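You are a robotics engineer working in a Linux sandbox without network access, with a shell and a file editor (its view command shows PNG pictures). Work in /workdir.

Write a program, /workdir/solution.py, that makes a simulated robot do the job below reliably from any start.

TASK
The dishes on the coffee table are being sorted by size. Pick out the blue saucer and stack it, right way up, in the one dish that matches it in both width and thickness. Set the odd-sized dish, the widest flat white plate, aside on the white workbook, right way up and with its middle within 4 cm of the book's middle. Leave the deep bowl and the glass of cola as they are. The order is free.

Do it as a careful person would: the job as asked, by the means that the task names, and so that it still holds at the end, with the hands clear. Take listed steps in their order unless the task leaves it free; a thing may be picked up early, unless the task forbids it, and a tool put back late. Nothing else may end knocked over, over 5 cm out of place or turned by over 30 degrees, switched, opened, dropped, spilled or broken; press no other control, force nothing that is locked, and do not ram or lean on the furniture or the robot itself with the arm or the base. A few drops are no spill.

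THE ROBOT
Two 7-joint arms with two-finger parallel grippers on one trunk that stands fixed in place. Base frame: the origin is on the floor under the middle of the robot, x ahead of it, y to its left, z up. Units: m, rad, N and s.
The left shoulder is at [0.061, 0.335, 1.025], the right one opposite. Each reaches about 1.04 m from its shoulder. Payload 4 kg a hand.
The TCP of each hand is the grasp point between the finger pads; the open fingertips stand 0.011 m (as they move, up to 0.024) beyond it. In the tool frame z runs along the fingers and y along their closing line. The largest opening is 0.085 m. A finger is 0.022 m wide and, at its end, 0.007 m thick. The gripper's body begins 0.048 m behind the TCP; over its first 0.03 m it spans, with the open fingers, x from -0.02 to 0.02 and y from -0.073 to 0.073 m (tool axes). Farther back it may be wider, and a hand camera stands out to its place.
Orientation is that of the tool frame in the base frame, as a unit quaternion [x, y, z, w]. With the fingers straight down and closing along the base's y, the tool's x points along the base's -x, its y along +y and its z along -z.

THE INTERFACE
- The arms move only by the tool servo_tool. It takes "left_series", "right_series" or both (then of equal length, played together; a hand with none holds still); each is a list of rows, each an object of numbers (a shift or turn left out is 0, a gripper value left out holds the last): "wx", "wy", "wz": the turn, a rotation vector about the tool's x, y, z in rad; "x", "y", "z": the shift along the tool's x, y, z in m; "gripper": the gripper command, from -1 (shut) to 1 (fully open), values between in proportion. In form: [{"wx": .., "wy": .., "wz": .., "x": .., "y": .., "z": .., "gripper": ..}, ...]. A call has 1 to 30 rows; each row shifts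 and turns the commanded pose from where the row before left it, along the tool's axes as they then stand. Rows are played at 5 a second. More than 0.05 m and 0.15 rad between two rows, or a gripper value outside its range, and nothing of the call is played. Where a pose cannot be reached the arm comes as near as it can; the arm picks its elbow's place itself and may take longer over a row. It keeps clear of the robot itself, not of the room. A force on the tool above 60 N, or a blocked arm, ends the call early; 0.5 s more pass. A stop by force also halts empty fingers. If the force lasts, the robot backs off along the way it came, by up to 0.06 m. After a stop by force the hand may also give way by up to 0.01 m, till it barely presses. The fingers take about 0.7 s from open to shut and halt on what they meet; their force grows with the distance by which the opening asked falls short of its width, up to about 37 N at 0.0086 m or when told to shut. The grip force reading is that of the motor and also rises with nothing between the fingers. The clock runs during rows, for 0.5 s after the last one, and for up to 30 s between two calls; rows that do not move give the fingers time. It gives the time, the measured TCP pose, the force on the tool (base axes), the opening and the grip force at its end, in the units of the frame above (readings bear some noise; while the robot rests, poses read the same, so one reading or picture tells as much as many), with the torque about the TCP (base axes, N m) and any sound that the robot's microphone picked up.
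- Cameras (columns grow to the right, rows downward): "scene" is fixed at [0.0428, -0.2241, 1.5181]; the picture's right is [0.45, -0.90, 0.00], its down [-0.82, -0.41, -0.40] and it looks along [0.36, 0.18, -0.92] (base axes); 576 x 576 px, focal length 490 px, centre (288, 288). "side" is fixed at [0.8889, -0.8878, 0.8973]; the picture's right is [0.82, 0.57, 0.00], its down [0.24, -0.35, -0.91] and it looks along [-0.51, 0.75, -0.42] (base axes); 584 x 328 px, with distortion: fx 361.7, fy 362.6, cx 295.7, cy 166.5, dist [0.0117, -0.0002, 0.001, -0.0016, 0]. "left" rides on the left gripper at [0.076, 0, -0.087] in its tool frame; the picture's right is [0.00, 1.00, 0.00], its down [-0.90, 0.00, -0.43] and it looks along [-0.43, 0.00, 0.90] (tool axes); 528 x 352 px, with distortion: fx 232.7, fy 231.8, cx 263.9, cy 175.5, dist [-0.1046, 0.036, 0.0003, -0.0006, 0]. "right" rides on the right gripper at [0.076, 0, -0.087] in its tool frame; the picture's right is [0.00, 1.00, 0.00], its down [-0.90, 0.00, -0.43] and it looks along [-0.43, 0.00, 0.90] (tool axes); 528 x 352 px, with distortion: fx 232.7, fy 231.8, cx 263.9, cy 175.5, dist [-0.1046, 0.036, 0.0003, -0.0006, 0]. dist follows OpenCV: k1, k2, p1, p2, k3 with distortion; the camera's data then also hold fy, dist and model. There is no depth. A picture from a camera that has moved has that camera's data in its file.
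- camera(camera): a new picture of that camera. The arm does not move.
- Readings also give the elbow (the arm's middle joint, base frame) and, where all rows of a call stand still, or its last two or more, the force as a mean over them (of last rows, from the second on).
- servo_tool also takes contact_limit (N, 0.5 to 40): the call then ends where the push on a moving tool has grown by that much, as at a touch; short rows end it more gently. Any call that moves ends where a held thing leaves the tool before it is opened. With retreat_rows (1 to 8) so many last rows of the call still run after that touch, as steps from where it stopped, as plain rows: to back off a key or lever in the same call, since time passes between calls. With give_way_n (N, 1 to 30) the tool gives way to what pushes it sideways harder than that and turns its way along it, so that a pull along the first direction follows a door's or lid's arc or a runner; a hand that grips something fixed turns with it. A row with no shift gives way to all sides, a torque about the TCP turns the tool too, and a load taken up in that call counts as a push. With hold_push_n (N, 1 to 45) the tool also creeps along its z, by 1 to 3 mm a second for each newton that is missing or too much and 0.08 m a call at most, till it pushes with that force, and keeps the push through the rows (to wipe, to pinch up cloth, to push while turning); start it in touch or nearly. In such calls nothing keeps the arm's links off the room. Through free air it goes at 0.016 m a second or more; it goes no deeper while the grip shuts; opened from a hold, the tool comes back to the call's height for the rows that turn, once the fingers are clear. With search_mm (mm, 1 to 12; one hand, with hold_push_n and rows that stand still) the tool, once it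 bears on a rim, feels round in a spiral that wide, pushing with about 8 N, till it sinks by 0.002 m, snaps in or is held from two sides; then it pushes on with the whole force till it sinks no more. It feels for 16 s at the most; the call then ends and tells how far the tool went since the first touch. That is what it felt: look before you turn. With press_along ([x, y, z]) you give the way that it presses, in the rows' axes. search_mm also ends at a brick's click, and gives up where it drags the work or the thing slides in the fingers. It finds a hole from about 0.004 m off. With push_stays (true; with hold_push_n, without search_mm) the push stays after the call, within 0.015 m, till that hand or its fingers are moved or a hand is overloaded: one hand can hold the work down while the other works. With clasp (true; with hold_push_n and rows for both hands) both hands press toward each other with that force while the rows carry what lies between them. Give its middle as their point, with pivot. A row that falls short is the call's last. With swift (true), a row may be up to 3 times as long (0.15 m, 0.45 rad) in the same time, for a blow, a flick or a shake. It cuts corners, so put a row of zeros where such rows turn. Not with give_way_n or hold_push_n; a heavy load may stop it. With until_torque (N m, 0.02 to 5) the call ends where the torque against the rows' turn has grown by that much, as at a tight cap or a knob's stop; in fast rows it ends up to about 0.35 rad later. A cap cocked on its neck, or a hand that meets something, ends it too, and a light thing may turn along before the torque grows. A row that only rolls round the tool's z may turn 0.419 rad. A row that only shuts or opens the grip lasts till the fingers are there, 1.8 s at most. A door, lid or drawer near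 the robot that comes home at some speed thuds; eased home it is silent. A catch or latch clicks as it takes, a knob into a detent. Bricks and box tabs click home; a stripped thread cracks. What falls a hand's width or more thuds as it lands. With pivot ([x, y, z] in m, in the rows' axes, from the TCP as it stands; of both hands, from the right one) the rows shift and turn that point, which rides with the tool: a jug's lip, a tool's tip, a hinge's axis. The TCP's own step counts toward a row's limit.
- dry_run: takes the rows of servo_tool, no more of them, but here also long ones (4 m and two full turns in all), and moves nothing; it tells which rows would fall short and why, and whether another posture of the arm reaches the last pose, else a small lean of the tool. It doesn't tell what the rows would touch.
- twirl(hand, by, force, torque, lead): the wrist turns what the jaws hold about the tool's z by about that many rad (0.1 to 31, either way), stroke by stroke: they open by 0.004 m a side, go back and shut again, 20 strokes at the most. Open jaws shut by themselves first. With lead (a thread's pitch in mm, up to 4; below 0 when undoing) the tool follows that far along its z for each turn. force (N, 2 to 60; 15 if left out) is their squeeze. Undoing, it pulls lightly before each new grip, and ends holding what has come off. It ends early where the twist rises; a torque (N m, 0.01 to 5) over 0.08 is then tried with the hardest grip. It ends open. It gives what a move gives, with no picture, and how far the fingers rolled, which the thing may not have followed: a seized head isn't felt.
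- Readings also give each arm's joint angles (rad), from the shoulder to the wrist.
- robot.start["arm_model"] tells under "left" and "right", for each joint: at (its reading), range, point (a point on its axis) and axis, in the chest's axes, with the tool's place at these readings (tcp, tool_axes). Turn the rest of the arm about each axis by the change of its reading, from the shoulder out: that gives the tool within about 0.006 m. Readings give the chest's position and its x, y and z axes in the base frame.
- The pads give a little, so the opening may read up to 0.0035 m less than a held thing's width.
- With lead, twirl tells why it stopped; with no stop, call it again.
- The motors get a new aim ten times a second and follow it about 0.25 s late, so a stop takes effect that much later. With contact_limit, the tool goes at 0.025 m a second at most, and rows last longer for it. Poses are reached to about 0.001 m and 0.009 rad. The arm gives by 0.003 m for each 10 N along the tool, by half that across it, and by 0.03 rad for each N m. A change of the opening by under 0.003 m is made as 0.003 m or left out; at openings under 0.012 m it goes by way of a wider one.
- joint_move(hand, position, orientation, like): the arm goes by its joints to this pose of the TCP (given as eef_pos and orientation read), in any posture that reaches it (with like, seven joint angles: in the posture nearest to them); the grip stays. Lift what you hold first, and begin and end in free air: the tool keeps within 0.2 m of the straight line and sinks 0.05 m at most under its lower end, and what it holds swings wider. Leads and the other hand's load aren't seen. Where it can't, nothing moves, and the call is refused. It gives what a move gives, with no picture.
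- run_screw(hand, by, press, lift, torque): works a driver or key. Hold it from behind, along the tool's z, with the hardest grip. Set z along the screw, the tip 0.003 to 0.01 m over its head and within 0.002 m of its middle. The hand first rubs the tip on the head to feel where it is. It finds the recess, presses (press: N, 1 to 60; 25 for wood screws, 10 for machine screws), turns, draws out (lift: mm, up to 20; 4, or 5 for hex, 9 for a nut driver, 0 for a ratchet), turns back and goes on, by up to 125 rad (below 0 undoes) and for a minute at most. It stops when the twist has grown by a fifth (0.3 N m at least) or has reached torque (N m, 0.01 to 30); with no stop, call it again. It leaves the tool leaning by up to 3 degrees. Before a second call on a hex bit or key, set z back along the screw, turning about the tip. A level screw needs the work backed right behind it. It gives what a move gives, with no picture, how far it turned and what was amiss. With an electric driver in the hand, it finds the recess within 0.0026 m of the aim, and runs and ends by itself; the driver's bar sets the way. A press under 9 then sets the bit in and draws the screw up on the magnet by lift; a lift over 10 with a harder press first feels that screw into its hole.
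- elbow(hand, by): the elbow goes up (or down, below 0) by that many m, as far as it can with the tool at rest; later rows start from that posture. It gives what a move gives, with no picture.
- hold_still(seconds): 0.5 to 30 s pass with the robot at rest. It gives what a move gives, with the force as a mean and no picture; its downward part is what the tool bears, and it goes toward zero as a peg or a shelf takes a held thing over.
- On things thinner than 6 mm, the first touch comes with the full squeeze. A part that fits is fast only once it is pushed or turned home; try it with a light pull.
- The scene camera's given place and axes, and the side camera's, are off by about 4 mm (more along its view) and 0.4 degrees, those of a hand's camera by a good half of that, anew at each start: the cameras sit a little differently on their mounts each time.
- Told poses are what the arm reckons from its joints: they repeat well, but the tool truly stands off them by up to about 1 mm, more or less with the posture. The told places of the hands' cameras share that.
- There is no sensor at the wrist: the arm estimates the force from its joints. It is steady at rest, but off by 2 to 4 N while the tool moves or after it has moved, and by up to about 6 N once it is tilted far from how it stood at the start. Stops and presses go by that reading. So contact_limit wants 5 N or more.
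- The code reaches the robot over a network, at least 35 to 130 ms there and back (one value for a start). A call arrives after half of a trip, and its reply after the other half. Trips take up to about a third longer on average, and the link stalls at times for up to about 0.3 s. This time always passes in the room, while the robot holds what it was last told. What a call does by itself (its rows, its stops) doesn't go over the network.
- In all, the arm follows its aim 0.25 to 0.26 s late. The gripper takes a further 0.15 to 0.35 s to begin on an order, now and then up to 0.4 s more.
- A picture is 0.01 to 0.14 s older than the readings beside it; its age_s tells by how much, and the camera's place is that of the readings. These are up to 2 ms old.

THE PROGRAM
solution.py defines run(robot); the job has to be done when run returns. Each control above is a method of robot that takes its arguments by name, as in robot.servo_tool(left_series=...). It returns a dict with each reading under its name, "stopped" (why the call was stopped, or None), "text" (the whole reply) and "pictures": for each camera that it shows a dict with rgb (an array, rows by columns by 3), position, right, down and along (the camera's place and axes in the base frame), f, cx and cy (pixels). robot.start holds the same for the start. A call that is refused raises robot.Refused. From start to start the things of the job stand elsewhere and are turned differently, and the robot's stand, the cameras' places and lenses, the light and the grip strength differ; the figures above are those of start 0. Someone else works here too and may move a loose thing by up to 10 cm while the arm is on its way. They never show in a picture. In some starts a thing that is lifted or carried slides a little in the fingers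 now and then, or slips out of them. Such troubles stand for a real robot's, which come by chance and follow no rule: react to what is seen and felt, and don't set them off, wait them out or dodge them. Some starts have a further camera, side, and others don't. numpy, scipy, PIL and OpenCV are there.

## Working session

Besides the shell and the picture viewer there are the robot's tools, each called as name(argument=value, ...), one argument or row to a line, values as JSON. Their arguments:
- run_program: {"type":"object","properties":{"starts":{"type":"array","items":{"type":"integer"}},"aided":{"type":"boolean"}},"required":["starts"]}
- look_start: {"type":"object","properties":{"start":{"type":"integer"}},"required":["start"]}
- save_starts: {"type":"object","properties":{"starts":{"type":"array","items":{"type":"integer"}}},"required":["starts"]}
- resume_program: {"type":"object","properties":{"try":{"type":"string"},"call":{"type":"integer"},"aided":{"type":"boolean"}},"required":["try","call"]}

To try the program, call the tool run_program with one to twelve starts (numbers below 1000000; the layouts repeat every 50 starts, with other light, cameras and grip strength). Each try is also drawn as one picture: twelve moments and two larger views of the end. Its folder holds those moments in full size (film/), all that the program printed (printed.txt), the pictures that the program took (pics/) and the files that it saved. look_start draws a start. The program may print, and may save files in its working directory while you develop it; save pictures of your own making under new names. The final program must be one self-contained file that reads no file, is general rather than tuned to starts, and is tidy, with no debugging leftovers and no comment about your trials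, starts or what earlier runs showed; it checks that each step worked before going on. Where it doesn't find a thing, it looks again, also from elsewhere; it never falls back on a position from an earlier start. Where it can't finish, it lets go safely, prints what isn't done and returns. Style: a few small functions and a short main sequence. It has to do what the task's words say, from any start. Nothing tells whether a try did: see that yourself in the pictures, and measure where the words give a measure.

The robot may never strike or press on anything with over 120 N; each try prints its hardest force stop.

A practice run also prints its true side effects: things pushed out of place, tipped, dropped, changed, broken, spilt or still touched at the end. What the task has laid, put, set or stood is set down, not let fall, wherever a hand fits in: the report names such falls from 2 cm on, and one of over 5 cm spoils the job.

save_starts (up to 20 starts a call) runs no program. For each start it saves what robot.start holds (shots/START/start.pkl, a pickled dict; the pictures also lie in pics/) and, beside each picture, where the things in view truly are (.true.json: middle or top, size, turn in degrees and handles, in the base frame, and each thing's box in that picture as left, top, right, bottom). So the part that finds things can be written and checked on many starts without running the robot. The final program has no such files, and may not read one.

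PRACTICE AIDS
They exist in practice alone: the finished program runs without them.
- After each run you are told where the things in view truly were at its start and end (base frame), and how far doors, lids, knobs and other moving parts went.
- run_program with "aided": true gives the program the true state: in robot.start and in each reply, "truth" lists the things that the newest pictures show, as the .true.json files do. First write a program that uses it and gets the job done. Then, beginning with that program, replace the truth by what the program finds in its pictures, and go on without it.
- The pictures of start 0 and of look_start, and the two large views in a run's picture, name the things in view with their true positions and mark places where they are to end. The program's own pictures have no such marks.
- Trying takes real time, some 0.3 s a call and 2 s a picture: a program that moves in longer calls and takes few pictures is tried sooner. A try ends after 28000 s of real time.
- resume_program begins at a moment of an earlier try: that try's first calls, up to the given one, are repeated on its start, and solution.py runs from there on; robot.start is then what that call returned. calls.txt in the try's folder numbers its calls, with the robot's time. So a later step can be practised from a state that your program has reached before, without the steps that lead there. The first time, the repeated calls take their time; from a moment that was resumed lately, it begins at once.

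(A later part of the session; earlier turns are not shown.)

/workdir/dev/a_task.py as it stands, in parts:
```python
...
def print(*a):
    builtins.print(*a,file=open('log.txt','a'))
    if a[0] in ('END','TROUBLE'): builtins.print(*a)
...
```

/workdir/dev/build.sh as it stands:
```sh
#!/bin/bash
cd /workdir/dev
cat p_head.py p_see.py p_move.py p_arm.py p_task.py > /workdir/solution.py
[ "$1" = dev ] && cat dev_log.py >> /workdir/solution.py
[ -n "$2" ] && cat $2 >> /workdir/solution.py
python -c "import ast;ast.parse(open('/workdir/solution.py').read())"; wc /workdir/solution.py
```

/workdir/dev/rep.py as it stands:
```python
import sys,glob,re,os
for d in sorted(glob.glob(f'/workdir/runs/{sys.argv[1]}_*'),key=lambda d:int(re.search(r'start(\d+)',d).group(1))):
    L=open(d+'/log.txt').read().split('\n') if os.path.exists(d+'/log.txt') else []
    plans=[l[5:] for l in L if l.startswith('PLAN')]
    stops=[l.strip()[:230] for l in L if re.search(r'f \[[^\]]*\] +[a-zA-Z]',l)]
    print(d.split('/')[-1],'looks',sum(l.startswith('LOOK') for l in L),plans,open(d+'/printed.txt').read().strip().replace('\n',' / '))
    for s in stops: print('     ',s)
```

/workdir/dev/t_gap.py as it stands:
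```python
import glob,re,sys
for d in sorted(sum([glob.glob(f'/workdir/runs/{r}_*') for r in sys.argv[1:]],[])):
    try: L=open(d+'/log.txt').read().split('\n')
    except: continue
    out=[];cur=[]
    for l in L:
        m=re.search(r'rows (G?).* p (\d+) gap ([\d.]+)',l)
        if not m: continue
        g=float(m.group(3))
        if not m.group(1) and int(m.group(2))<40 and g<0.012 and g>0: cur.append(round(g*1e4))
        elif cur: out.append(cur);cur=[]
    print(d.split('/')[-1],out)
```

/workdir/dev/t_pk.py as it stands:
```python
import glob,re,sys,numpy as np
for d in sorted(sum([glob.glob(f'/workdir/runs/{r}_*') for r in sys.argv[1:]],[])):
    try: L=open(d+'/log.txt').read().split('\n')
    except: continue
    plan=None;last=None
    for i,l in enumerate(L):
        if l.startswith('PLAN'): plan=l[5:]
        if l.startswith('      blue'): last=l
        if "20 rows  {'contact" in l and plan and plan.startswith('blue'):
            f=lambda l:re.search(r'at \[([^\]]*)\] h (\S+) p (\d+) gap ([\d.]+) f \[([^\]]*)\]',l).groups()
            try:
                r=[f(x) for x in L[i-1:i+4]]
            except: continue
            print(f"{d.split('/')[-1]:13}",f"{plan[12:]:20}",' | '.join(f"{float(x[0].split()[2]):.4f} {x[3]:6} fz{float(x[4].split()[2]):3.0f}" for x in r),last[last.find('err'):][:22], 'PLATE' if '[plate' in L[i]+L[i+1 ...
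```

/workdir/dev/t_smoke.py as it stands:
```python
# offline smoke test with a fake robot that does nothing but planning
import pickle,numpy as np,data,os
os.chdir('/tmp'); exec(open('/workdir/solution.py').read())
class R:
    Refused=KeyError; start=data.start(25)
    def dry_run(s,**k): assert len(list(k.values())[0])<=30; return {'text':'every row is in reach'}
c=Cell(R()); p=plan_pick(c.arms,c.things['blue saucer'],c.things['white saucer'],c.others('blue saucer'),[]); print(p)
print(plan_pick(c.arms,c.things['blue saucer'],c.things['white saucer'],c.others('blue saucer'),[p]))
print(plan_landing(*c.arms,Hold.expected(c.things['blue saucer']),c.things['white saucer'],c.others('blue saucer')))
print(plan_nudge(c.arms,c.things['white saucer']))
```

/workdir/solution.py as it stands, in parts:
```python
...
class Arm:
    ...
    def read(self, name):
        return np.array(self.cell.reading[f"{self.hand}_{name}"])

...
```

run_program(
  starts=[100,101,102,104,106,108,111,113,115,120,123,129],
)

```text
start 100: the program ran to its end; ended at 130 s after 90 calls; force stops 0; side effects: none; picture: runs/033_start100/film.png
truly, at the start (base frame, m): saucer middle [0.45, -0.008, 0.466], turned -90.0 degrees; saucer top [0.392, 0.26, 0.456], turned 121.0 degrees; side plate middle [0.45, -0.008, 0.46], turned -90.0 degrees; workbook middle [0.475, -0.356, 0.457], turned -26.0 degrees; cereal bowl middle [0.67, 0.152, 0.484], turned -90.0 degrees; saucer middle [0.392, 0.26, 0.46], turned 121.0 degrees; glass middle [0.711, 0.393, 0.515], turned -90.0 degrees; coffee table middle [0.538, 0.002, 0.225], turned -92.0 degrees
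truly, at the end (base frame, m): saucer middle [0.392, 0.256, 0.466], turned -77.0 degrees; saucer top [0.392, 0.26, 0.456], turned 121.0 degrees; side plate middle [0.478, -0.362, 0.474], turned -89.0 degrees; workbook middle [0.475, -0.356, 0.457], turned -26.0 degrees; saucer middle [0.392, 0.26, 0.46], turned 121.0 degrees; glass middle [0.711, 0.393, 0.515], turned -90.0 degrees

start 101: the program ran to its end; ended at 133 s after 88 calls; force stops 0; side effects: none; picture: runs/033_start101/film.png
truly, at the start (base frame, m): saucer middle [0.561, 0.02, 0.466], turned -90.0 degrees; saucer top [0.519, 0.236, 0.456], turned -54.0 degrees; side plate middle [0.561, 0.02, 0.46], turned -90.0 degrees; workbook middle [0.731, -0.342, 0.457], turned 177.0 degrees; saucer middle [0.519, 0.236, 0.46], turned -54.0 degrees; cereal bowl middle [0.781, 0.18, 0.484], turned -90.0 degrees
truly, at the end (base frame, m): saucer middle [0.52, 0.238, 0.466], turned -89.0 degrees; saucer top [0.519, 0.236, 0.456], turned -54.0 degrees; side plate middle [0.736, -0.345, 0.474], turned -92.0 degrees; workbook middle [0.731, -0.342, 0.457], turned 177.0 degrees; saucer middle [0.519, 0.236, 0.46], turned -54.0 degrees; glass middle [0.822, 0.421, 0.515], turned -90.0 degrees

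start 102: the program ran to its end; ended at 189 s after 129 calls; force stops 0; side effects: none; picture: runs/033_start102/film.png
truly, at the start (base frame, m): saucer middle [0.5, 0.087, 0.466], turned -90.0 degrees; saucer top [0.577, 0.486, 0.456], turned -94.0 degrees; side plate middle [0.5, 0.087, 0.46], turned -90.0 degrees; workbook middle [0.578, -0.257, 0.457], turned -152.0 degrees; saucer middle [0.577, 0.486, 0.46], turned -94.0 degrees; glass middle [0.761, 0.488, 0.515], turned -90.0 degrees; cereal bowl middle [0.72, 0.247, 0.484], turned -90.0 degrees; coffee table middle [0.588, 0.097, 0.225], turned -92.0 degrees
truly, at the end (base frame, m): saucer middle [0.576, 0.485, 0.466], turned -70.0 degrees; saucer top [0.577, 0.486, 0.456], turned -94.0 degrees; side plate middle [0.577, -0.26, 0.474], turned -75.0 degrees; workbook middle [0.578, -0.257, 0.457], turned -152.0 degrees; saucer middle [0.577, 0.486, 0.46], turned -94.0 degrees; glass middle [0.761, 0.488, 0.515], turned -90.0 degrees
Trouble: the blue saucer hangs badly.

start 104: the program ran to its end; ended at 132 s after 98 calls; force stops 0; side effects: none; picture: runs/033_start104/film.png
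truly, at the start (base frame, m): saucer middle [0.5, 0.199, 0.466], turned -90.0 degrees; saucer top [0.464, 0.578, 0.456], turned 126.0 degrees; side plate middle [0.5, 0.199, 0.46], turned -90.0 degrees; workbook middle [0.665, -0.131, 0.457], turned 76.0 degrees; saucer middle [0.464, 0.578, 0.46], turned 126.0 degrees; cereal bowl middle [0.72, 0.359, 0.484], turned -90.0 degrees; coffee table middle [0.588, 0.209, 0.225], turned -92.0 degrees; glass middle [0.761, 0.6, 0.515], turned -90.0 degrees
truly, at the end (base frame, m): saucer middle [0.462, 0.577, 0.466], turned -29.0 degrees; saucer top [0.464, 0.578, 0.456], turned 126.0 degrees; side plate middle [0.668, -0.135, 0.474], turned -74.0 degrees; workbook middle [0.665, -0.131, 0.457], turned 76.0 degrees; coffee table middle [0.588, 0.209, 0.225], turned -92.0 degrees; cereal bowl middle [0.72, 0.359, 0.484], turned -90.0 degrees

start 106: the program ran to its end; ended at 138 s after 97 calls; force stops 0; side effects: none; picture: runs/033_start106/film.png
truly, at the start (base frame, m): saucer middle [0.55, 0.134, 0.466], turned -90.0 degrees; saucer top [0.521, 0.514, 0.456], turned 155.0 degrees; side plate middle [0.55, 0.134, 0.46], turned -90.0 degrees; workbook middle [0.671, -0.195, 0.457], turned -169.0 degrees; saucer middle [0.521, 0.514, 0.46], turned 155.0 degrees; cereal bowl middle [0.77, 0.294, 0.484], turned -90.0 degrees; glass middle [0.811, 0.535, 0.515], turned -90.0 degrees; coffee table middle [0.638, 0.144, 0.225], turned -92.0 degrees
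truly, at the end (base frame, m): saucer middle [0.523, 0.515, 0.466], turned -57.0 degrees; saucer top [0.521, 0.514, 0.456], turned 156.0 degrees; side plate middle [0.674, -0.202, 0.474], turned -74.0 degrees; workbook middle [0.671, -0.195, 0.457], turned -169.0 degrees; coffee table middle [0.638, 0.144, 0.225], turned -92.0 degrees; cereal bowl middle [0.77, 0.294, 0.484], turned -90.0 degrees

start 108: the program ran to its end; ended at 135 s after 94 calls; force stops 0; side effects: none; picture: runs/033_start108/film.png
truly, at the start (base frame, m): saucer middle [0.55, -0.093, 0.466], turned -90.0 degrees; saucer top [0.555, 0.33, 0.456], turned 4.0 degrees; side plate middle [0.55, -0.093, 0.46], turned -90.0 degrees; workbook middle [0.579, -0.42, 0.457], turned -176.0 degrees; saucer middle [0.555, 0.33, 0.46], turned 4.0 degrees; glass middle [0.811, 0.308, 0.515], turned -90.0 degrees; cereal bowl middle [0.77, 0.067, 0.484], turned -90.0 degrees; coffee table middle [0.638, -0.083, 0.225], turned -92.0 degrees
truly, at the end (base frame, m): saucer middle [0.553, 0.327, 0.466], turned -90.0 degrees; saucer top [0.555, 0.33, 0.456], turned 4.0 degrees; side plate middle [0.581, -0.424, 0.474], turned -90.0 degrees; workbook middle [0.579, -0.42, 0.457], turned -176.0 degrees; saucer middle [0.555, 0.33, 0.46], turned 4.0 degrees; glass middle [0.811, 0.308, 0.515], turned -90.0 degrees

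start 111: the program ran to its end; ended at 132 s after 90 calls; force stops 0; side effects: none; picture: runs/033_start111/film.png
truly, at the start (base frame, m): saucer middle [0.559, -0.08, 0.466], turned -90.0 degrees; saucer top [0.599, 0.281, 0.456], turned 83.0 degrees; side plate middle [0.559, -0.08, 0.46], turned -90.0 degrees; workbook middle [0.656, -0.359, 0.457], turned -12.0 degrees; saucer middle [0.599, 0.281, 0.46], turned 83.0 degrees; cereal bowl middle [0.779, 0.08, 0.484], turned -90.0 degrees; glass middle [0.82, 0.321, 0.515], turned -90.0 degrees; coffee table middle [0.647, -0.07, 0.225], turned -92.0 degrees
truly, at the end (base frame, m): saucer middle [0.598, 0.278, 0.466], turned -91.0 degrees; saucer top [0.599, 0.281, 0.456], turned 83.0 degrees; side plate middle [0.662, -0.363, 0.474], turned -92.0 degrees; workbook middle [0.656, -0.359, 0.457], turned -12.0 degrees; saucer middle [0.599, 0.281, 0.46], turned 83.0 degrees; glass middle [0.82, 0.321, 0.515], turned -90.0 degrees

start 113: the program ran to its end; ended at 188 s after 118 calls; force stops 0; side effects: none; picture: runs/033_start113/film.png
truly, at the start (base frame, m): saucer middle [0.531, -0.03, 0.466], turned -90.0 degrees; saucer top [0.537, 0.235, 0.456], turned -87.0 degrees; side plate middle [0.531, -0.03, 0.46], turned -90.0 degrees; workbook middle [0.621, -0.375, 0.457], turned 151.0 degrees; saucer middle [0.537, 0.235, 0.46], turned -87.0 degrees; cereal bowl middle [0.751, 0.13, 0.484], turned -90.0 degrees; glass middle [0.792, 0.371, 0.515], turned -90.0 degrees; coffee table middle [0.619, -0.02, 0.225], turned -92.0 degrees
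truly, at the end (base frame, m): saucer middle [0.535, 0.231, 0.466], turned -89.0 degrees; saucer top [0.537, 0.235, 0.456], turned -87.0 degrees; side plate middle [0.622, -0.376, 0.474], turned -95.0 degrees; workbook middle [0.621, -0.375, 0.457], turned 151.0 degrees; saucer middle [0.537, 0.235, 0.46], turned -87.0 degrees; glass middle [0.792, 0.371, 0.515], turned -90.0 degrees
Trouble: the plate hangs badly.

start 115: the program ran to its end; ended at 128 s after 85 calls; force stops 0; side effects: none; picture: runs/033_start115/film.png
truly, at the start (base frame, m): saucer middle [0.573, -0.03, 0.466], turned -90.0 degrees; saucer top [0.57, 0.25, 0.456], turned -103.0 degrees; side plate middle [0.573, -0.03, 0.46], turned -90.0 degrees; workbook middle [0.609, -0.319, 0.457], turned 0.0 degrees; saucer middle [0.57, 0.25, 0.46], turned -103.0 degrees; cereal bowl middle [0.793, 0.13, 0.484], turned -90.0 degrees; glass middle [0.834, 0.371, 0.515], turned -90.0 degrees; coffee table middle [0.661, -0.02, 0.225], turned -92.0 degrees
truly, at the end (base frame, m): saucer middle [0.569, 0.248, 0.466], turned -89.0 degrees; saucer top [0.57, 0.25, 0.456], turned -103.0 degrees; side plate middle [0.611, -0.322, 0.474], turned -90.0 degrees; workbook middle [0.609, -0.319, 0.457], turned 0.0 degrees; saucer middle [0.57, 0.25, 0.46], turned -103.0 degrees; glass middle [0.834, 0.371, 0.515], turned -90.0 degrees

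start 120: the program ran to its end; ended at 132 s after 90 calls; force stops 0; side effects: none; picture: runs/033_start120/film.png
truly, at the start (base frame, m): saucer middle [0.5, -0.089, 0.466], turned -90.0 degrees; saucer top [0.453, 0.266, 0.456], turned -93.0 degrees; side plate middle [0.5, -0.089, 0.46], turned -90.0 degrees; workbook middle [0.55, -0.377, 0.457], turned -78.0 degrees; saucer middle [0.453, 0.266, 0.46], turned -93.0 degrees; cereal bowl middle [0.72, 0.071, 0.484], turned -90.0 degrees; glass middle [0.761, 0.312, 0.515], turned -90.0 degrees; coffee table middle [0.588, -0.079, 0.225], turned -92.0 degrees
truly, at the end (base frame, m): saucer middle [0.452, 0.264, 0.466], turned -74.0 degrees; saucer top [0.453, 0.266, 0.456], turned -93.0 degrees; side plate middle [0.552, -0.38, 0.474], turned -90.0 degrees; workbook middle [0.55, -0.377, 0.457], turned -78.0 degrees; saucer middle [0.453, 0.266, 0.46], turned -93.0 degrees; glass middle [0.761, 0.312, 0.515], turned -90.0 degrees

start 123: the program ran to its end; ended at 131 s after 87 calls; force stops 0; side effects: none; picture: runs/033_start123/film.png
truly, at the start (base frame, m): saucer middle [0.636, -0.08, 0.466], turned -90.0 degrees; saucer top [0.62, 0.221, 0.456], turned -31.0 degrees; side plate middle [0.636, -0.08, 0.46], turned -90.0 degrees; workbook middle [0.756, -0.32, 0.457], turned -5.0 degrees; saucer middle [0.62, 0.221, 0.46], turned -31.0 degrees; glass middle [0.897, 0.321, 0.515], turned -90.0 degrees; cereal bowl middle [0.856, 0.08, 0.484], turned -90.0 degrees
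truly, at the end (base frame, m): saucer middle [0.618, 0.218, 0.466], turned -90.0 degrees; saucer top [0.62, 0.221, 0.456], turned -31.0 degrees; side plate middle [0.76, -0.324, 0.474], turned -91.0 degrees; workbook middle [0.756, -0.32, 0.457], turned -5.0 degrees; saucer middle [0.62, 0.221, 0.46], turned -31.0 degrees

start 129: the program ran to its end; ended at 130 s after 89 calls; force stops 0; side effects: none; picture: runs/033_start129/film.png
truly, at the start (base frame, m): saucer middle [0.327, -0.03, 0.466], turned -90.0 degrees; saucer top [0.351, 0.301, 0.456], turned 178.0 degrees; side plate middle [0.327, -0.03, 0.46], turned -90.0 degrees; workbook middle [0.348, -0.32, 0.457], turned -175.0 degrees; cereal bowl middle [0.547, 0.13, 0.484], turned -90.0 degrees; glass middle [0.588, 0.371, 0.515], turned -90.0 degrees; saucer middle [0.351, 0.301, 0.46], turned 178.0 degrees; coffee table middle [0.415, -0.02, 0.225], turned -92.0 degrees
truly, at the end (base frame, m): saucer middle [0.351, 0.297, 0.466], turned -91.0 degrees; saucer top [0.351, 0.301, 0.456], turned 178.0 degrees; side plate middle [0.348, -0.323, 0.474], turned -89.0 degrees; workbook middle [0.348, -0.32, 0.457], turned -175.0 degrees; glass middle [0.588, 0.371, 0.515], turned -90.0 degrees; saucer middle [0.351, 0.301, 0.46], turned 178.0 degrees; cereal bowl middle [0.547, 0.13, 0.484], turned -90.0 degrees
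```

View /workdir/runs/033_start102/film.png

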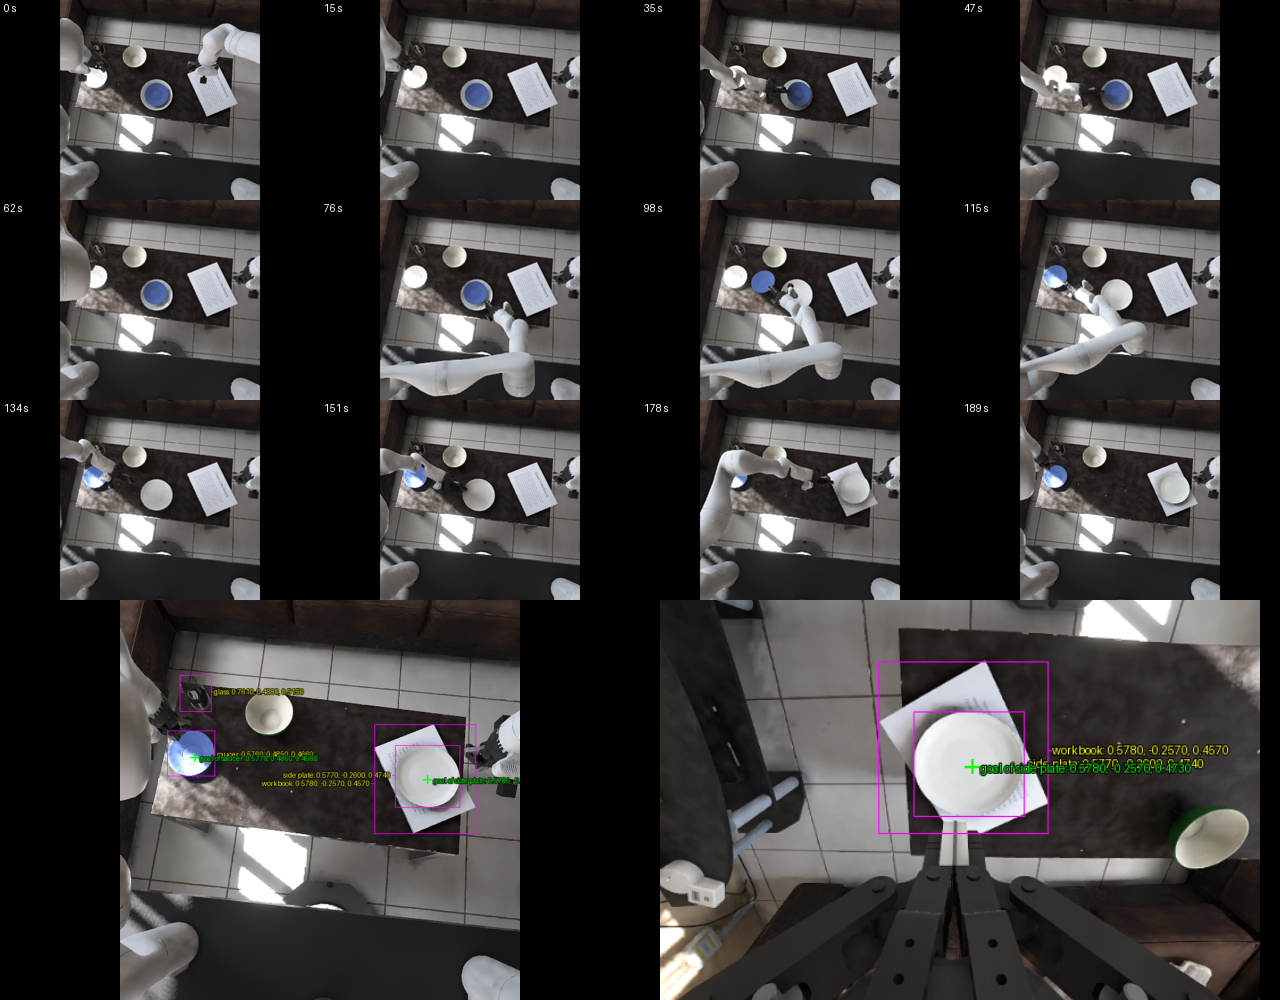

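```bash
cd /workdir/dev; python rep.py 033 | cut -c1-260; python t_pk.py 033 | cut -c1-150; python t_gap.py 033 | sed 's/\(\b[0-9]*\)\(, \1\b\)\+/\1../g'
```

```text
033_start100 looks 9 ["blue saucer ('right', 1, 75)", "plate ('left', -1, -75)"] 
033_start101 looks 9 ["blue saucer ('right', 1, 60)", "plate ('left', -1, -45)"] 
033_start102 looks 13 ["blue saucer ('left', -1, -90)", "blue saucer ('left', -1, -315)", "plate ('left', -1, -105)"] Trouble: the blue saucer hangs badly.
033_start104 looks 9 ["blue saucer ('left', -1, -75)", "plate ('left', -1, -90)"] 
033_start106 looks 9 ["blue saucer ('left', -1, -315)", "plate ('left', -1, -90)"] 
033_start108 looks 9 ["blue saucer ('right', 1, 60)", "plate ('left', -1, -60)"] 
033_start111 looks 9 ["blue saucer ('right', 1, 60)", "plate ('left', -1, -45)"] 
033_start113 looks 13 ["blue saucer ('right', 1, 60)", "plate ('left', -1, -60)", "plate ('left', -1, -45)"] Trouble: the plate hangs badly.
033_start115 looks 9 ["blue saucer ('right', 1, 60)", "plate ('left', -1, -60)"] 
033_start120 looks 9 ["blue saucer ('right', 1, 60)", "plate ('left', -1, -60)"] 
033_start123 looks 9 ["blue saucer ('right', 1, 45)", "plate ('left', -1, -45)"] 
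033_start129 looks 9 ["blue saucer ('right', 1, 90)", "plate ('left', -1, -90)"] 
033_start100  ('right', 1, 75)     0.5220 0.0198 fz -0 | 0.4919 0.0198 fz -3 | 0.4848 0.0198 fz -2 | 0.4877 0.0099 fz  4 | 0.5200 0.0032 fz -4 0 
033_start101  ('right', 1, 60)     0.5223 0.02   fz  1 | 0.4927 0.02   fz  0 | 0.4842 0.02   fz -0 | 0.4906 0.0083 fz  7 | 0.5183 0.0023 fz -0 0 
033_start102  ('left', -1, -90)    0.5212 0.0198 fz  1 | 0.4928 0.0198 fz -1 | 0.4842 0.0198 fz -0 | 0.4878 0.0099 fz  5 | 0.5197 0.0032 fz -2 0 
033_start102  ('left', -1, -315)   0.5219 0.0198 fz  0 | 0.4872 0.0198 fz -1 | 0.4846 0.0198 fz -1 | 0.4879 0.0093 fz  5 | 0.5237 0.0026 fz -3 0 
033_start104  ('left', -1, -75)    0.5222 0.0199 fz -2 | 0.4921 0.0199 fz -3 | 0.4845 0.0199 fz -2 | 0.4887 0.0097 fz  4 | 0.5188 0.0027 fz -5 0 
033_start106  ('left', -1, -315)   0.5221 0.02   fz  1 | 0.4922 0.02   fz  1 | 0.4846 0.02   fz  2 | 0.4875 0.0104 fz  5 | 0.5199 0.0032 fz -2 0 
033_start108  ('right', 1, 60)     0.5230 0.0198 fz -1 | 0.4914 0.0198 fz -3 | 0.4848 0.0198 fz -0 | 0.4894 0.0093 fz  4 | 0.5190 0.0029 fz -2 0 
033_start111  ('right', 1, 60)     0.5225 0.0201 fz  1 | 0.4929 0.0201 fz -1 | 0.4846 0.0201 fz -2 | 0.4888 0.0092 fz  5 | 0.5195 0.0027 fz -4 0 
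033_start113  ('right', 1, 60)     0.5230 0.0201 fz -1 | 0.4920 0.0201 fz -2 | 0.4844 0.0201 fz -1 | 0.4887 0.0087 fz  5 | 0.5195 0.0027 fz -4 0 
033_start115  ('right', 1, 60)     0.5219 0.02   fz  0 | 0.4924 0.02   fz  0 | 0.4853 0.02   fz  2 | 0.4907 0.0092 fz  6 | 0.5184 0.003  fz -3 0 
033_start120  ('right', 1, 60)     0.5240 0.02   fz  3 | 0.4916 0.02   fz  2 | 0.4848 0.02   fz  2 | 0.4879 0.0097 fz  6 | 0.5197 0.0028 fz  0 0 
033_start123  ('right', 1, 45)     0.5228 0.0201 fz  2 | 0.4921 0.0201 fz  2 | 0.4845 0.0201 fz  1 | 0.4899 0.0093 fz  8 | 0.5178 0.0031 fz  0 0 
033_start129  ('right', 1, 90)     0.5239 0.02   fz  0 | 0.4917 0.02   fz -0 | 0.4847 0.02   fz  2 | 0.4887 0.0096 fz  7 | 0.5189 0.0032 fz -3 0 
033_start100 [[32....29..], [45..]]
033_start101 [[23....13..], [47....44..]]
033_start102 [[32....6..], [26..], [45....48]]
033_start104 [[27..], [48..]]
033_start106 [[32....23], [56....43]]
033_start108 [[29..], [38..]]
033_start111 [[27..], [44....48]]
033_start113 [[27..], [8..11], [46....42..46..]]
033_start115 [[30..], [41..]]
033_start120 [[28..], [39....44]]
033_start123 [[31..], [43....47]]
033_start129 [[32..], [48..]]
```

```bash
cd /workdir/dev; ./build.sh; python - <<'E'
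import ast,re,collections
s=open('/workdir/solution.py').read(); t=ast.parse(s)
names=set()
for n in ast.walk(t):
    if isinstance(n,(ast.FunctionDef,ast.ClassDef)): names.add(n.name)
    if isinstance(n,ast.Name) and isinstance(n.ctx,ast.Store): names.add(n.id)
    if isinstance(n,ast.alias): names.add((n.asname or n.name))
    if isinstance(n,ast.Attribute) and isinstance(n.ctx,ast.Store): names.add(n.attr)
print('used once:',[n for n in names if len(re.findall(r'\b'+n+r'\b',s))<2])
for f in ast.walk(t):
    if isinstance(f,ast.FunctionDef):
        loads={n.id for n in ast.walk(f) if isinstance(n,ast.Name) and isinstance(n.ctx,ast.Load)}
        st={n.id for n in ast.walk(f) if isinstance(n,ast.Name) and isinstance(n.ctx,ast.Store)}|{a.arg for a in f.args.args}
        u=st-loads-{'_','self'}
        if u or f.end_lineno-f.lineno>22: print(f.name,f.end_lineno-f.lineno+1,u)
print([i+1 for i,l in enumerate(s.split('\n')) if len(l)>120], re.findall(r'open\(|pickle|truth|import os',s), '\n\n\n\n' in s)
E
grep -n "^# ---" -B3 ../solution.py | cat -A | grep -v "^--" | cut -c1-70; sed -n '/^def carry/,$p' ../solution.py
```

```text
  912  5559 44842 /workdir/solution.py
used once: []
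[] [] False
18-HANDS = {"left": 1, "right": -1}$
19-$
20-$
21:# ---------------------------------------------------------------- 
119-    return replace(thing, centre=np.append(thing.centre[:2], rest[
120-$
121-$
122:# ----------------------------------------------------------------
360-                if (np.abs(rest.pose - self.things[name].pose)[2:5
361-                    self.things[name] = rest$
362-$
363:# ----------------------------------------------------------------
492-    return stance + [-0.02 * np.cos(stance[3]), -0.02 * np.sin(sta
493-$
494-$
495:# ----------------------------------------------------------------
637-    return best_in_reach(options)[::2]$
638-$
639-$
640:# ----------------------------------------------------------------
790-        self.found = {name for name, score in zip(SHAPES, best) if
791-$
792-$
793:# ----------------------------------------------------------------
def carry(cell, arm, hold, goal, wary):
    """Brings the dish over the goal, if wary only in a sound hold; gives how it then sits in the hand."""
    name, other = hold.dish.name, cell.arms[arm is cell.arms[0]]
    for moves in range(9):
        if not arm.holding:
            raise Trouble(f"the {name} slipped out")
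        hold = cell.look_at(arm, hold)
        off = apart(cell.things[name], cell.things[goal])
        if moves and off < 0.012:
            return hold
        if off > 0.04 or not moves:
            if wary and not hold.sound:
                raise Trouble(f"the {name} hangs badly")
            landing = plan_landing(arm, other, hold, cell.things[goal], cell.others(name))
        else:
            landing = way_down(hold, cell.things[goal], cell.others(name), arm.now[3], arm.side)[0]
        legs = int(np.hypot(off, 0.1 * (landing[3] - arm.now[3])) / LEG) + 1
        arm.bear(way_over(hold, arm.now, landing, cell.others(name), arm.side, legs + 1))
    raise Trouble(f"the {name} did not get over the {goal}")


def set_down(cell, arm, hold, target):
    """Lowers the dish onto the target's middle, opens a little and draws the fingers out."""
    down = way_down(hold, target, cell.others(hold.dish.name), arm.now[3], arm.side)
    arm.reaches([np.append(down[0, :2], arm.now[2:]), down[0]], FINE, contact_limit=GUARD)
    down[:, 2] += max(arm.now[2] - down[0, 2], 0)
    cell.things[hold.dish.name] = hold.dish_at(arm.now)
    arm.grip(RELEASE_GAP)
    arm.reaches(down[1:], FINE)


def transfer(cell, name, goal, wary):
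    """Moves the dish onto the goal. If that fails on the way, the dish is set down where it is."""
    arm, side, heading = plan_pick(cell.arms, cell.things[name], cell.things[goal], cell.others(name), cell.tried)
    cell.tried.append((arm, side, heading))
    arm.side, arm.heading = side, side * np.pi / 2
    try:
        hold = pick(cell, arm, name, heading, wary)
        hold = carry(cell, arm, hold, goal, wary)
        set_down(cell, arm, hold, cell.things[goal])
    finally:
        if arm.holding:
            hold = Hold.expected(cell.things[name])
            set_down(cell, arm, hold, hold.dish_at(arm.now))
        arm.go_to_post()


def nudge(cell, name, goal):
    """Slides a saucer that lies askew in its twin to the middle, with the shut fingertips on its bottom."""
    arm, stance = plan_nudge(cell.arms, cell.things[name])
    shift = np.append((cell.things[goal].centre - cell.things[name].centre)[:2], (0, 0, 0))
    try:
        arm.follow([stance + 0.26 * RISE, stance + 0.03 * RISE], FREE)
        arm.reaches([stance], FINE, contact_limit=GUARD)
        arm.reaches([arm.now] * 8 + [arm.now + shift], FINE, hold_push_n=6)
    finally:
        arm.go_to_post()


def undone(cell):
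    """The steps that the newest survey does not show as done."""
    def done(name, goal, near):
        dish, target = cell.things[name], cell.things[goal]
        return apart(dish, target) < near and np.linalg.norm(dish.lean) < 0.2

    return [(name, goal) for name, goal, near in STEPS if not ({name, goal} <= cell.found and done(name, goal, near))]


def possible(cell, name, goal):
    """Both things are found, and the plate is moved only once the saucer is off it."""
    if not {name, goal, "blue saucer"} <= cell.found:
        return False
    return name != "plate" or apart(cell.things["blue saucer"], cell.things[name]) > 0.16


def run(robot):
    cell, tries = Cell(robot), {name: 0 for name, _, _ in STEPS}
    cell.survey()
    while steps := [step for step in undone(cell) if tries[step[0]] < TRIES and possible(cell, *step)]:
        name, goal = min(steps, key=lambda step: tries[step[0]] // 2)       # one step may make room for the other
        tries[name] += 1
        try:
            if name == "blue saucer" and cell.eyes.stacked():
                nudge(cell, name, goal)
            else:
                transfer(cell, name, goal, wary=tries[name] < TRIES - 1)
        except (Trouble, robot.Refused) as trouble:
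            print(f"Trouble: {trouble}.")
        cell.survey()
    for name, goal in undone(cell):
        print(f"Not done: the {name} is not seen to lie in the middle of the {goal}.")
```

```bash
cd /workdir/dev; sed -i '1i\\' p_move.py; ./build.sh; sed -n 359,366p ../solution.py | cut -c1-80; python t_smoke.py | tail -1; cp ../solution.py final_v1.txt; md5sum ../solution.py
```

```text
  913  5559 44843 /workdir/solution.py
                rest = settled(self.things[name], self.others(name))
                if (np.abs(rest.pose - self.things[name].pose)[2:5] < (0.004, 0.
                    self.things[name] = rest


# ---------------------------------------------------------------- the hand's wa
# A stance is the TCP's x, y and z, the fingers' heading and their pitch below t
# point left, from the lower finger to the upper one, and along the fingers. The
(<__main__.Arm object at 0x7f772a7ab4d0>, array([0.39393586, 0.18380512, 0.48299311, 1.57079633, 1.57079633]))
2a7a04053f395e3379cc5252690a7383  ../solution.py
```

run_program(
  starts=[30,31,32,33,34,35,36,37,38,39],
)

```text
start 30: the program ran to its end; ended at 180 s after 127 calls; force stops 0; side effects: none; picture: runs/034_start30/film.png
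truly, at the start (base frame, m): saucer middle [0.55, 0.006, 0.466], turned -90.0 degrees; saucer top [0.544, 0.402, 0.456], turned 141.0 degrees; side plate middle [0.55, 0.006, 0.46], turned -90.0 degrees; workbook middle [0.714, -0.342, 0.457], turned 83.0 degrees; saucer middle [0.544, 0.402, 0.46], turned 141.0 degrees; glass middle [0.811, 0.407, 0.515], turned -90.0 degrees; cereal bowl middle [0.77, 0.166, 0.484], turned -90.0 degrees; coffee table middle [0.638, 0.016, 0.225], turned -92.0 degrees
truly, at the end (base frame, m): saucer middle [0.543, 0.4, 0.466], turned -89.0 degrees; saucer top [0.544, 0.402, 0.456], turned 142.0 degrees; side plate middle [0.719, -0.345, 0.474], turned -75.0 degrees; workbook middle [0.714, -0.342, 0.457], turned 83.0 degrees; saucer middle [0.544, 0.402, 0.46], turned 142.0 degrees; glass middle [0.811, 0.407, 0.515], turned -90.0 degrees
Trouble: the blue saucer hangs badly.

start 31: the program ran to its end; ended at 175 s after 124 calls; force stops 0; side effects: none; picture: runs/034_start31/film.png
truly, at the start (base frame, m): saucer middle [0.415, -0.03, 0.466], turned -90.0 degrees; saucer top [0.378, 0.309, 0.456], turned 80.0 degrees; side plate middle [0.415, -0.03, 0.46], turned -90.0 degrees; workbook middle [0.557, -0.338, 0.457], turned -109.0 degrees; cereal bowl middle [0.635, 0.13, 0.484], turned -90.0 degrees; saucer middle [0.378, 0.309, 0.46], turned 80.0 degrees; glass middle [0.676, 0.371, 0.515], turned -90.0 degrees; coffee table middle [0.503, -0.02, 0.225], turned -92.0 degrees
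truly, at the end (base frame, m): saucer middle [0.379, 0.311, 0.466], turned -77.0 degrees; saucer top [0.378, 0.309, 0.456], turned 80.0 degrees; side plate middle [0.564, -0.352, 0.474], turned -86.0 degrees; workbook middle [0.564, -0.349, 0.457], turned -111.0 degrees; saucer middle [0.378, 0.309, 0.46], turned 80.0 degrees; glass middle [0.676, 0.371, 0.515], turned -90.0 degrees
Trouble: the plate hangs badly.

start 32: the program ran to its end; ended at 127 s after 92 calls; force stops 0; side effects: none; picture: runs/034_start32/film.png
truly, at the start (base frame, m): saucer middle [0.5, 0.039, 0.466], turned -90.0 degrees; saucer top [0.572, 0.381, 0.456], turned 83.0 degrees; side plate middle [0.5, 0.039, 0.46], turned -90.0 degrees; workbook middle [0.526, -0.307, 0.457], turned -157.0 degrees; cereal bowl middle [0.72, 0.199, 0.484], turned -90.0 degrees; glass middle [0.761, 0.44, 0.515], turned -90.0 degrees; saucer middle [0.572, 0.381, 0.46], turned 83.0 degrees; coffee table middle [0.588, 0.049, 0.225], turned -92.0 degrees
truly, at the end (base frame, m): saucer middle [0.572, 0.38, 0.466], turned -87.0 degrees; saucer top [0.572, 0.381, 0.456], turned 84.0 degrees; side plate middle [0.526, -0.312, 0.474], turned -103.0 degrees; workbook middle [0.526, -0.307, 0.457], turned -157.0 degrees; saucer middle [0.572, 0.381, 0.46], turned 84.0 degrees; glass middle [0.761, 0.44, 0.515], turned -90.0 degrees

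start 33: the program ran to its end; ended at 125 s after 89 calls; force stops 0; side effects: none; picture: runs/034_start33/film.png
truly, at the start (base frame, m): saucer middle [0.459, -0.03, 0.466], turned -90.0 degrees; saucer top [0.451, 0.244, 0.456], turned -144.0 degrees; side plate middle [0.459, -0.03, 0.46], turned -90.0 degrees; workbook middle [0.597, -0.353, 0.457], turned 0.0 degrees; saucer middle [0.451, 0.244, 0.46], turned -144.0 degrees; cereal bowl middle [0.679, 0.13, 0.484], turned -90.0 degrees; glass middle [0.72, 0.371, 0.515], turned -90.0 degrees; coffee table middle [0.547, -0.02, 0.225], turned -92.0 degrees
truly, at the end (base frame, m): saucer middle [0.45, 0.242, 0.466], turned -76.0 degrees; saucer top [0.452, 0.244, 0.456], turned -143.0 degrees; side plate middle [0.599, -0.355, 0.474], turned -71.0 degrees; workbook middle [0.597, -0.353, 0.457], turned 0.0 degrees; saucer middle [0.452, 0.244, 0.46], turned -143.0 degrees; glass middle [0.72, 0.371, 0.515], turned -90.0 degrees

start 34: the program ran to its end; ended at 181 s after 127 calls; force stops 0; side effects: none; picture: runs/034_start34/film.png
truly, at the start (base frame, m): saucer middle [0.5, -0.207, 0.466], turned -90.0 degrees; saucer top [0.561, 0.178, 0.456], turned -128.0 degrees; side plate middle [0.5, -0.207, 0.46], turned -90.0 degrees; workbook middle [0.533, -0.542, 0.457], turned 24.0 degrees; saucer middle [0.561, 0.178, 0.46], turned -128.0 degrees; cereal bowl middle [0.72, -0.047, 0.484], turned -90.0 degrees; glass middle [0.761, 0.194, 0.515], turned -90.0 degrees; coffee table middle [0.588, -0.197, 0.225], turned -92.0 degrees
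truly, at the end (base frame, m): saucer middle [0.561, 0.181, 0.466], turned -101.0 degrees; saucer top [0.561, 0.178, 0.456], turned -128.0 degrees; side plate middle [0.534, -0.546, 0.474], turned -105.0 degrees; workbook middle [0.533, -0.542, 0.457], turned 24.0 degrees; saucer middle [0.561, 0.178, 0.46], turned -128.0 degrees; glass middle [0.761, 0.194, 0.515], turned -90.0 degrees
Trouble: the blue saucer hangs badly.

start 35: the program ran to its end; ended at 135 s after 97 calls; force stops 0; side effects: none; picture: runs/034_start35/film.png
truly, at the start (base frame, m): saucer middle [0.738, -0.03, 0.466], turned -90.0 degrees; saucer top [0.69, 0.372, 0.456], turned 34.0 degrees; side plate middle [0.738, -0.03, 0.46], turned -90.0 degrees; workbook middle [0.862, -0.382, 0.457], turned 17.0 degrees; saucer middle [0.69, 0.372, 0.46], turned 34.0 degrees
truly, at the end (base frame, m): saucer middle [0.685, 0.371, 0.466], turned -46.0 degrees; saucer top [0.69, 0.372, 0.456], turned 34.0 degrees; side plate middle [0.865, -0.382, 0.474], turned -120.0 degrees; workbook middle [0.862, -0.382, 0.457], turned 17.0 degrees; saucer middle [0.69, 0.372, 0.46], turned 34.0 degrees

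start 36: the program ran to its end; ended at 134 s after 99 calls; force stops 0; side effects: none; picture: runs/034_start36/film.png
truly, at the start (base frame, m): saucer middle [0.55, -0.168, 0.466], turned -90.0 degrees; saucer top [0.538, 0.239, 0.456], turned 56.0 degrees; side plate middle [0.55, -0.168, 0.46], turned -90.0 degrees; workbook middle [0.694, -0.541, 0.457], turned -2.0 degrees; saucer middle [0.538, 0.239, 0.46], turned 56.0 degrees; cereal bowl middle [0.77, -0.008, 0.484], turned -90.0 degrees; coffee table middle [0.638, -0.158, 0.225], turned -92.0 degrees; glass middle [0.811, 0.233, 0.515], turned -90.0 degrees
truly, at the end (base frame, m): saucer middle [0.539, 0.241, 0.466], turned -88.0 degrees; saucer top [0.538, 0.239, 0.456], turned 57.0 degrees; side plate middle [0.701, -0.541, 0.474], turned -134.0 degrees; workbook middle [0.694, -0.541, 0.457], turned -2.0 degrees; saucer middle [0.538, 0.239, 0.46], turned 57.0 degrees; glass middle [0.811, 0.233, 0.515], turned -90.0 degrees

start 37: the program ran to its end; ended at 124 s after 87 calls; force stops 0; side effects: none; picture: runs/034_start37/film.png
truly, at the start (base frame, m): saucer middle [0.746, -0.08, 0.466], turned -90.0 degrees; saucer top [0.699, 0.142, 0.456], turned -148.0 degrees; side plate middle [0.746, -0.08, 0.46], turned -90.0 degrees; workbook middle [0.849, -0.416, 0.457], turned -110.0 degrees; saucer middle [0.699, 0.142, 0.46], turned -148.0 degrees
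truly, at the end (base frame, m): saucer middle [0.699, 0.141, 0.466], turned -88.0 degrees; saucer top [0.699, 0.142, 0.456], turned -149.0 degrees; side plate middle [0.861, -0.419, 0.474], turned -105.0 degrees; workbook middle [0.849, -0.416, 0.457], turned -110.0 degrees; saucer middle [0.699, 0.142, 0.46], turned -149.0 degrees

start 38: the program ran to its end; ended at 137 s after 96 calls; force stops 0; side effects: none; picture: runs/034_start38/film.png
truly, at the start (base frame, m): saucer middle [0.45, 0.083, 0.466], turned -90.0 degrees; saucer top [0.477, 0.49, 0.456], turned 139.0 degrees; side plate middle [0.45, 0.083, 0.46], turned -90.0 degrees; workbook middle [0.494, -0.221, 0.457], turned -113.0 degrees; saucer middle [0.477, 0.49, 0.46], turned 139.0 degrees; glass middle [0.711, 0.484, 0.515], turned -90.0 degrees; cereal bowl middle [0.67, 0.243, 0.484], turned -90.0 degrees; coffee table middle [0.538, 0.093, 0.225], turned -92.0 degrees
truly, at the end (base frame, m): saucer middle [0.475, 0.486, 0.466], turned -106.0 degrees; saucer top [0.477, 0.49, 0.456], turned 139.0 degrees; side plate middle [0.496, -0.226, 0.474], turned -89.0 degrees; workbook middle [0.494, -0.221, 0.457], turned -113.0 degrees; saucer middle [0.477, 0.49, 0.46], turned 139.0 degrees; glass middle [0.711, 0.484, 0.515], turned -90.0 degrees

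start 39: the program ran to its end; ended at 131 s after 89 calls; force stops 0; side effects: none; picture: runs/034_start39/film.png
truly, at the start (base frame, m): saucer middle [0.504, -0.03, 0.466], turned -90.0 degrees; saucer top [0.452, 0.246, 0.456], turned 57.0 degrees; side plate middle [0.504, -0.03, 0.46], turned -90.0 degrees; workbook middle [0.693, -0.338, 0.457], turned 75.0 degrees; saucer middle [0.452, 0.246, 0.46], turned 57.0 degrees; cereal bowl middle [0.724, 0.13, 0.484], turned -90.0 degrees; coffee table middle [0.592, -0.02, 0.225], turned -92.0 degrees; glass middle [0.765, 0.371, 0.515], turned -90.0 degrees
truly, at the end (base frame, m): saucer middle [0.451, 0.245, 0.466], turned -75.0 degrees; saucer top [0.452, 0.246, 0.456], turned 57.0 degrees; side plate middle [0.696, -0.341, 0.474], turned -75.0 degrees; workbook middle [0.693, -0.338, 0.457], turned 75.0 degrees; saucer middle [0.452, 0.246, 0.46], turned 57.0 degrees; glass middle [0.765, 0.371, 0.515], turned -90.0 degrees
```

```bash
cd /workdir && md5sum solution.py && wc -l solution.py && ls runs | tail -15
```

```text
2a7a04053f395e3379cc5252690a7383  solution.py
913 solution.py
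033_start113
033_start115
033_start120
033_start123
033_start129
034_start30
034_start31
034_start32
034_start33
034_start34
034_start35
034_start36
034_start37
034_start38
034_start39
```

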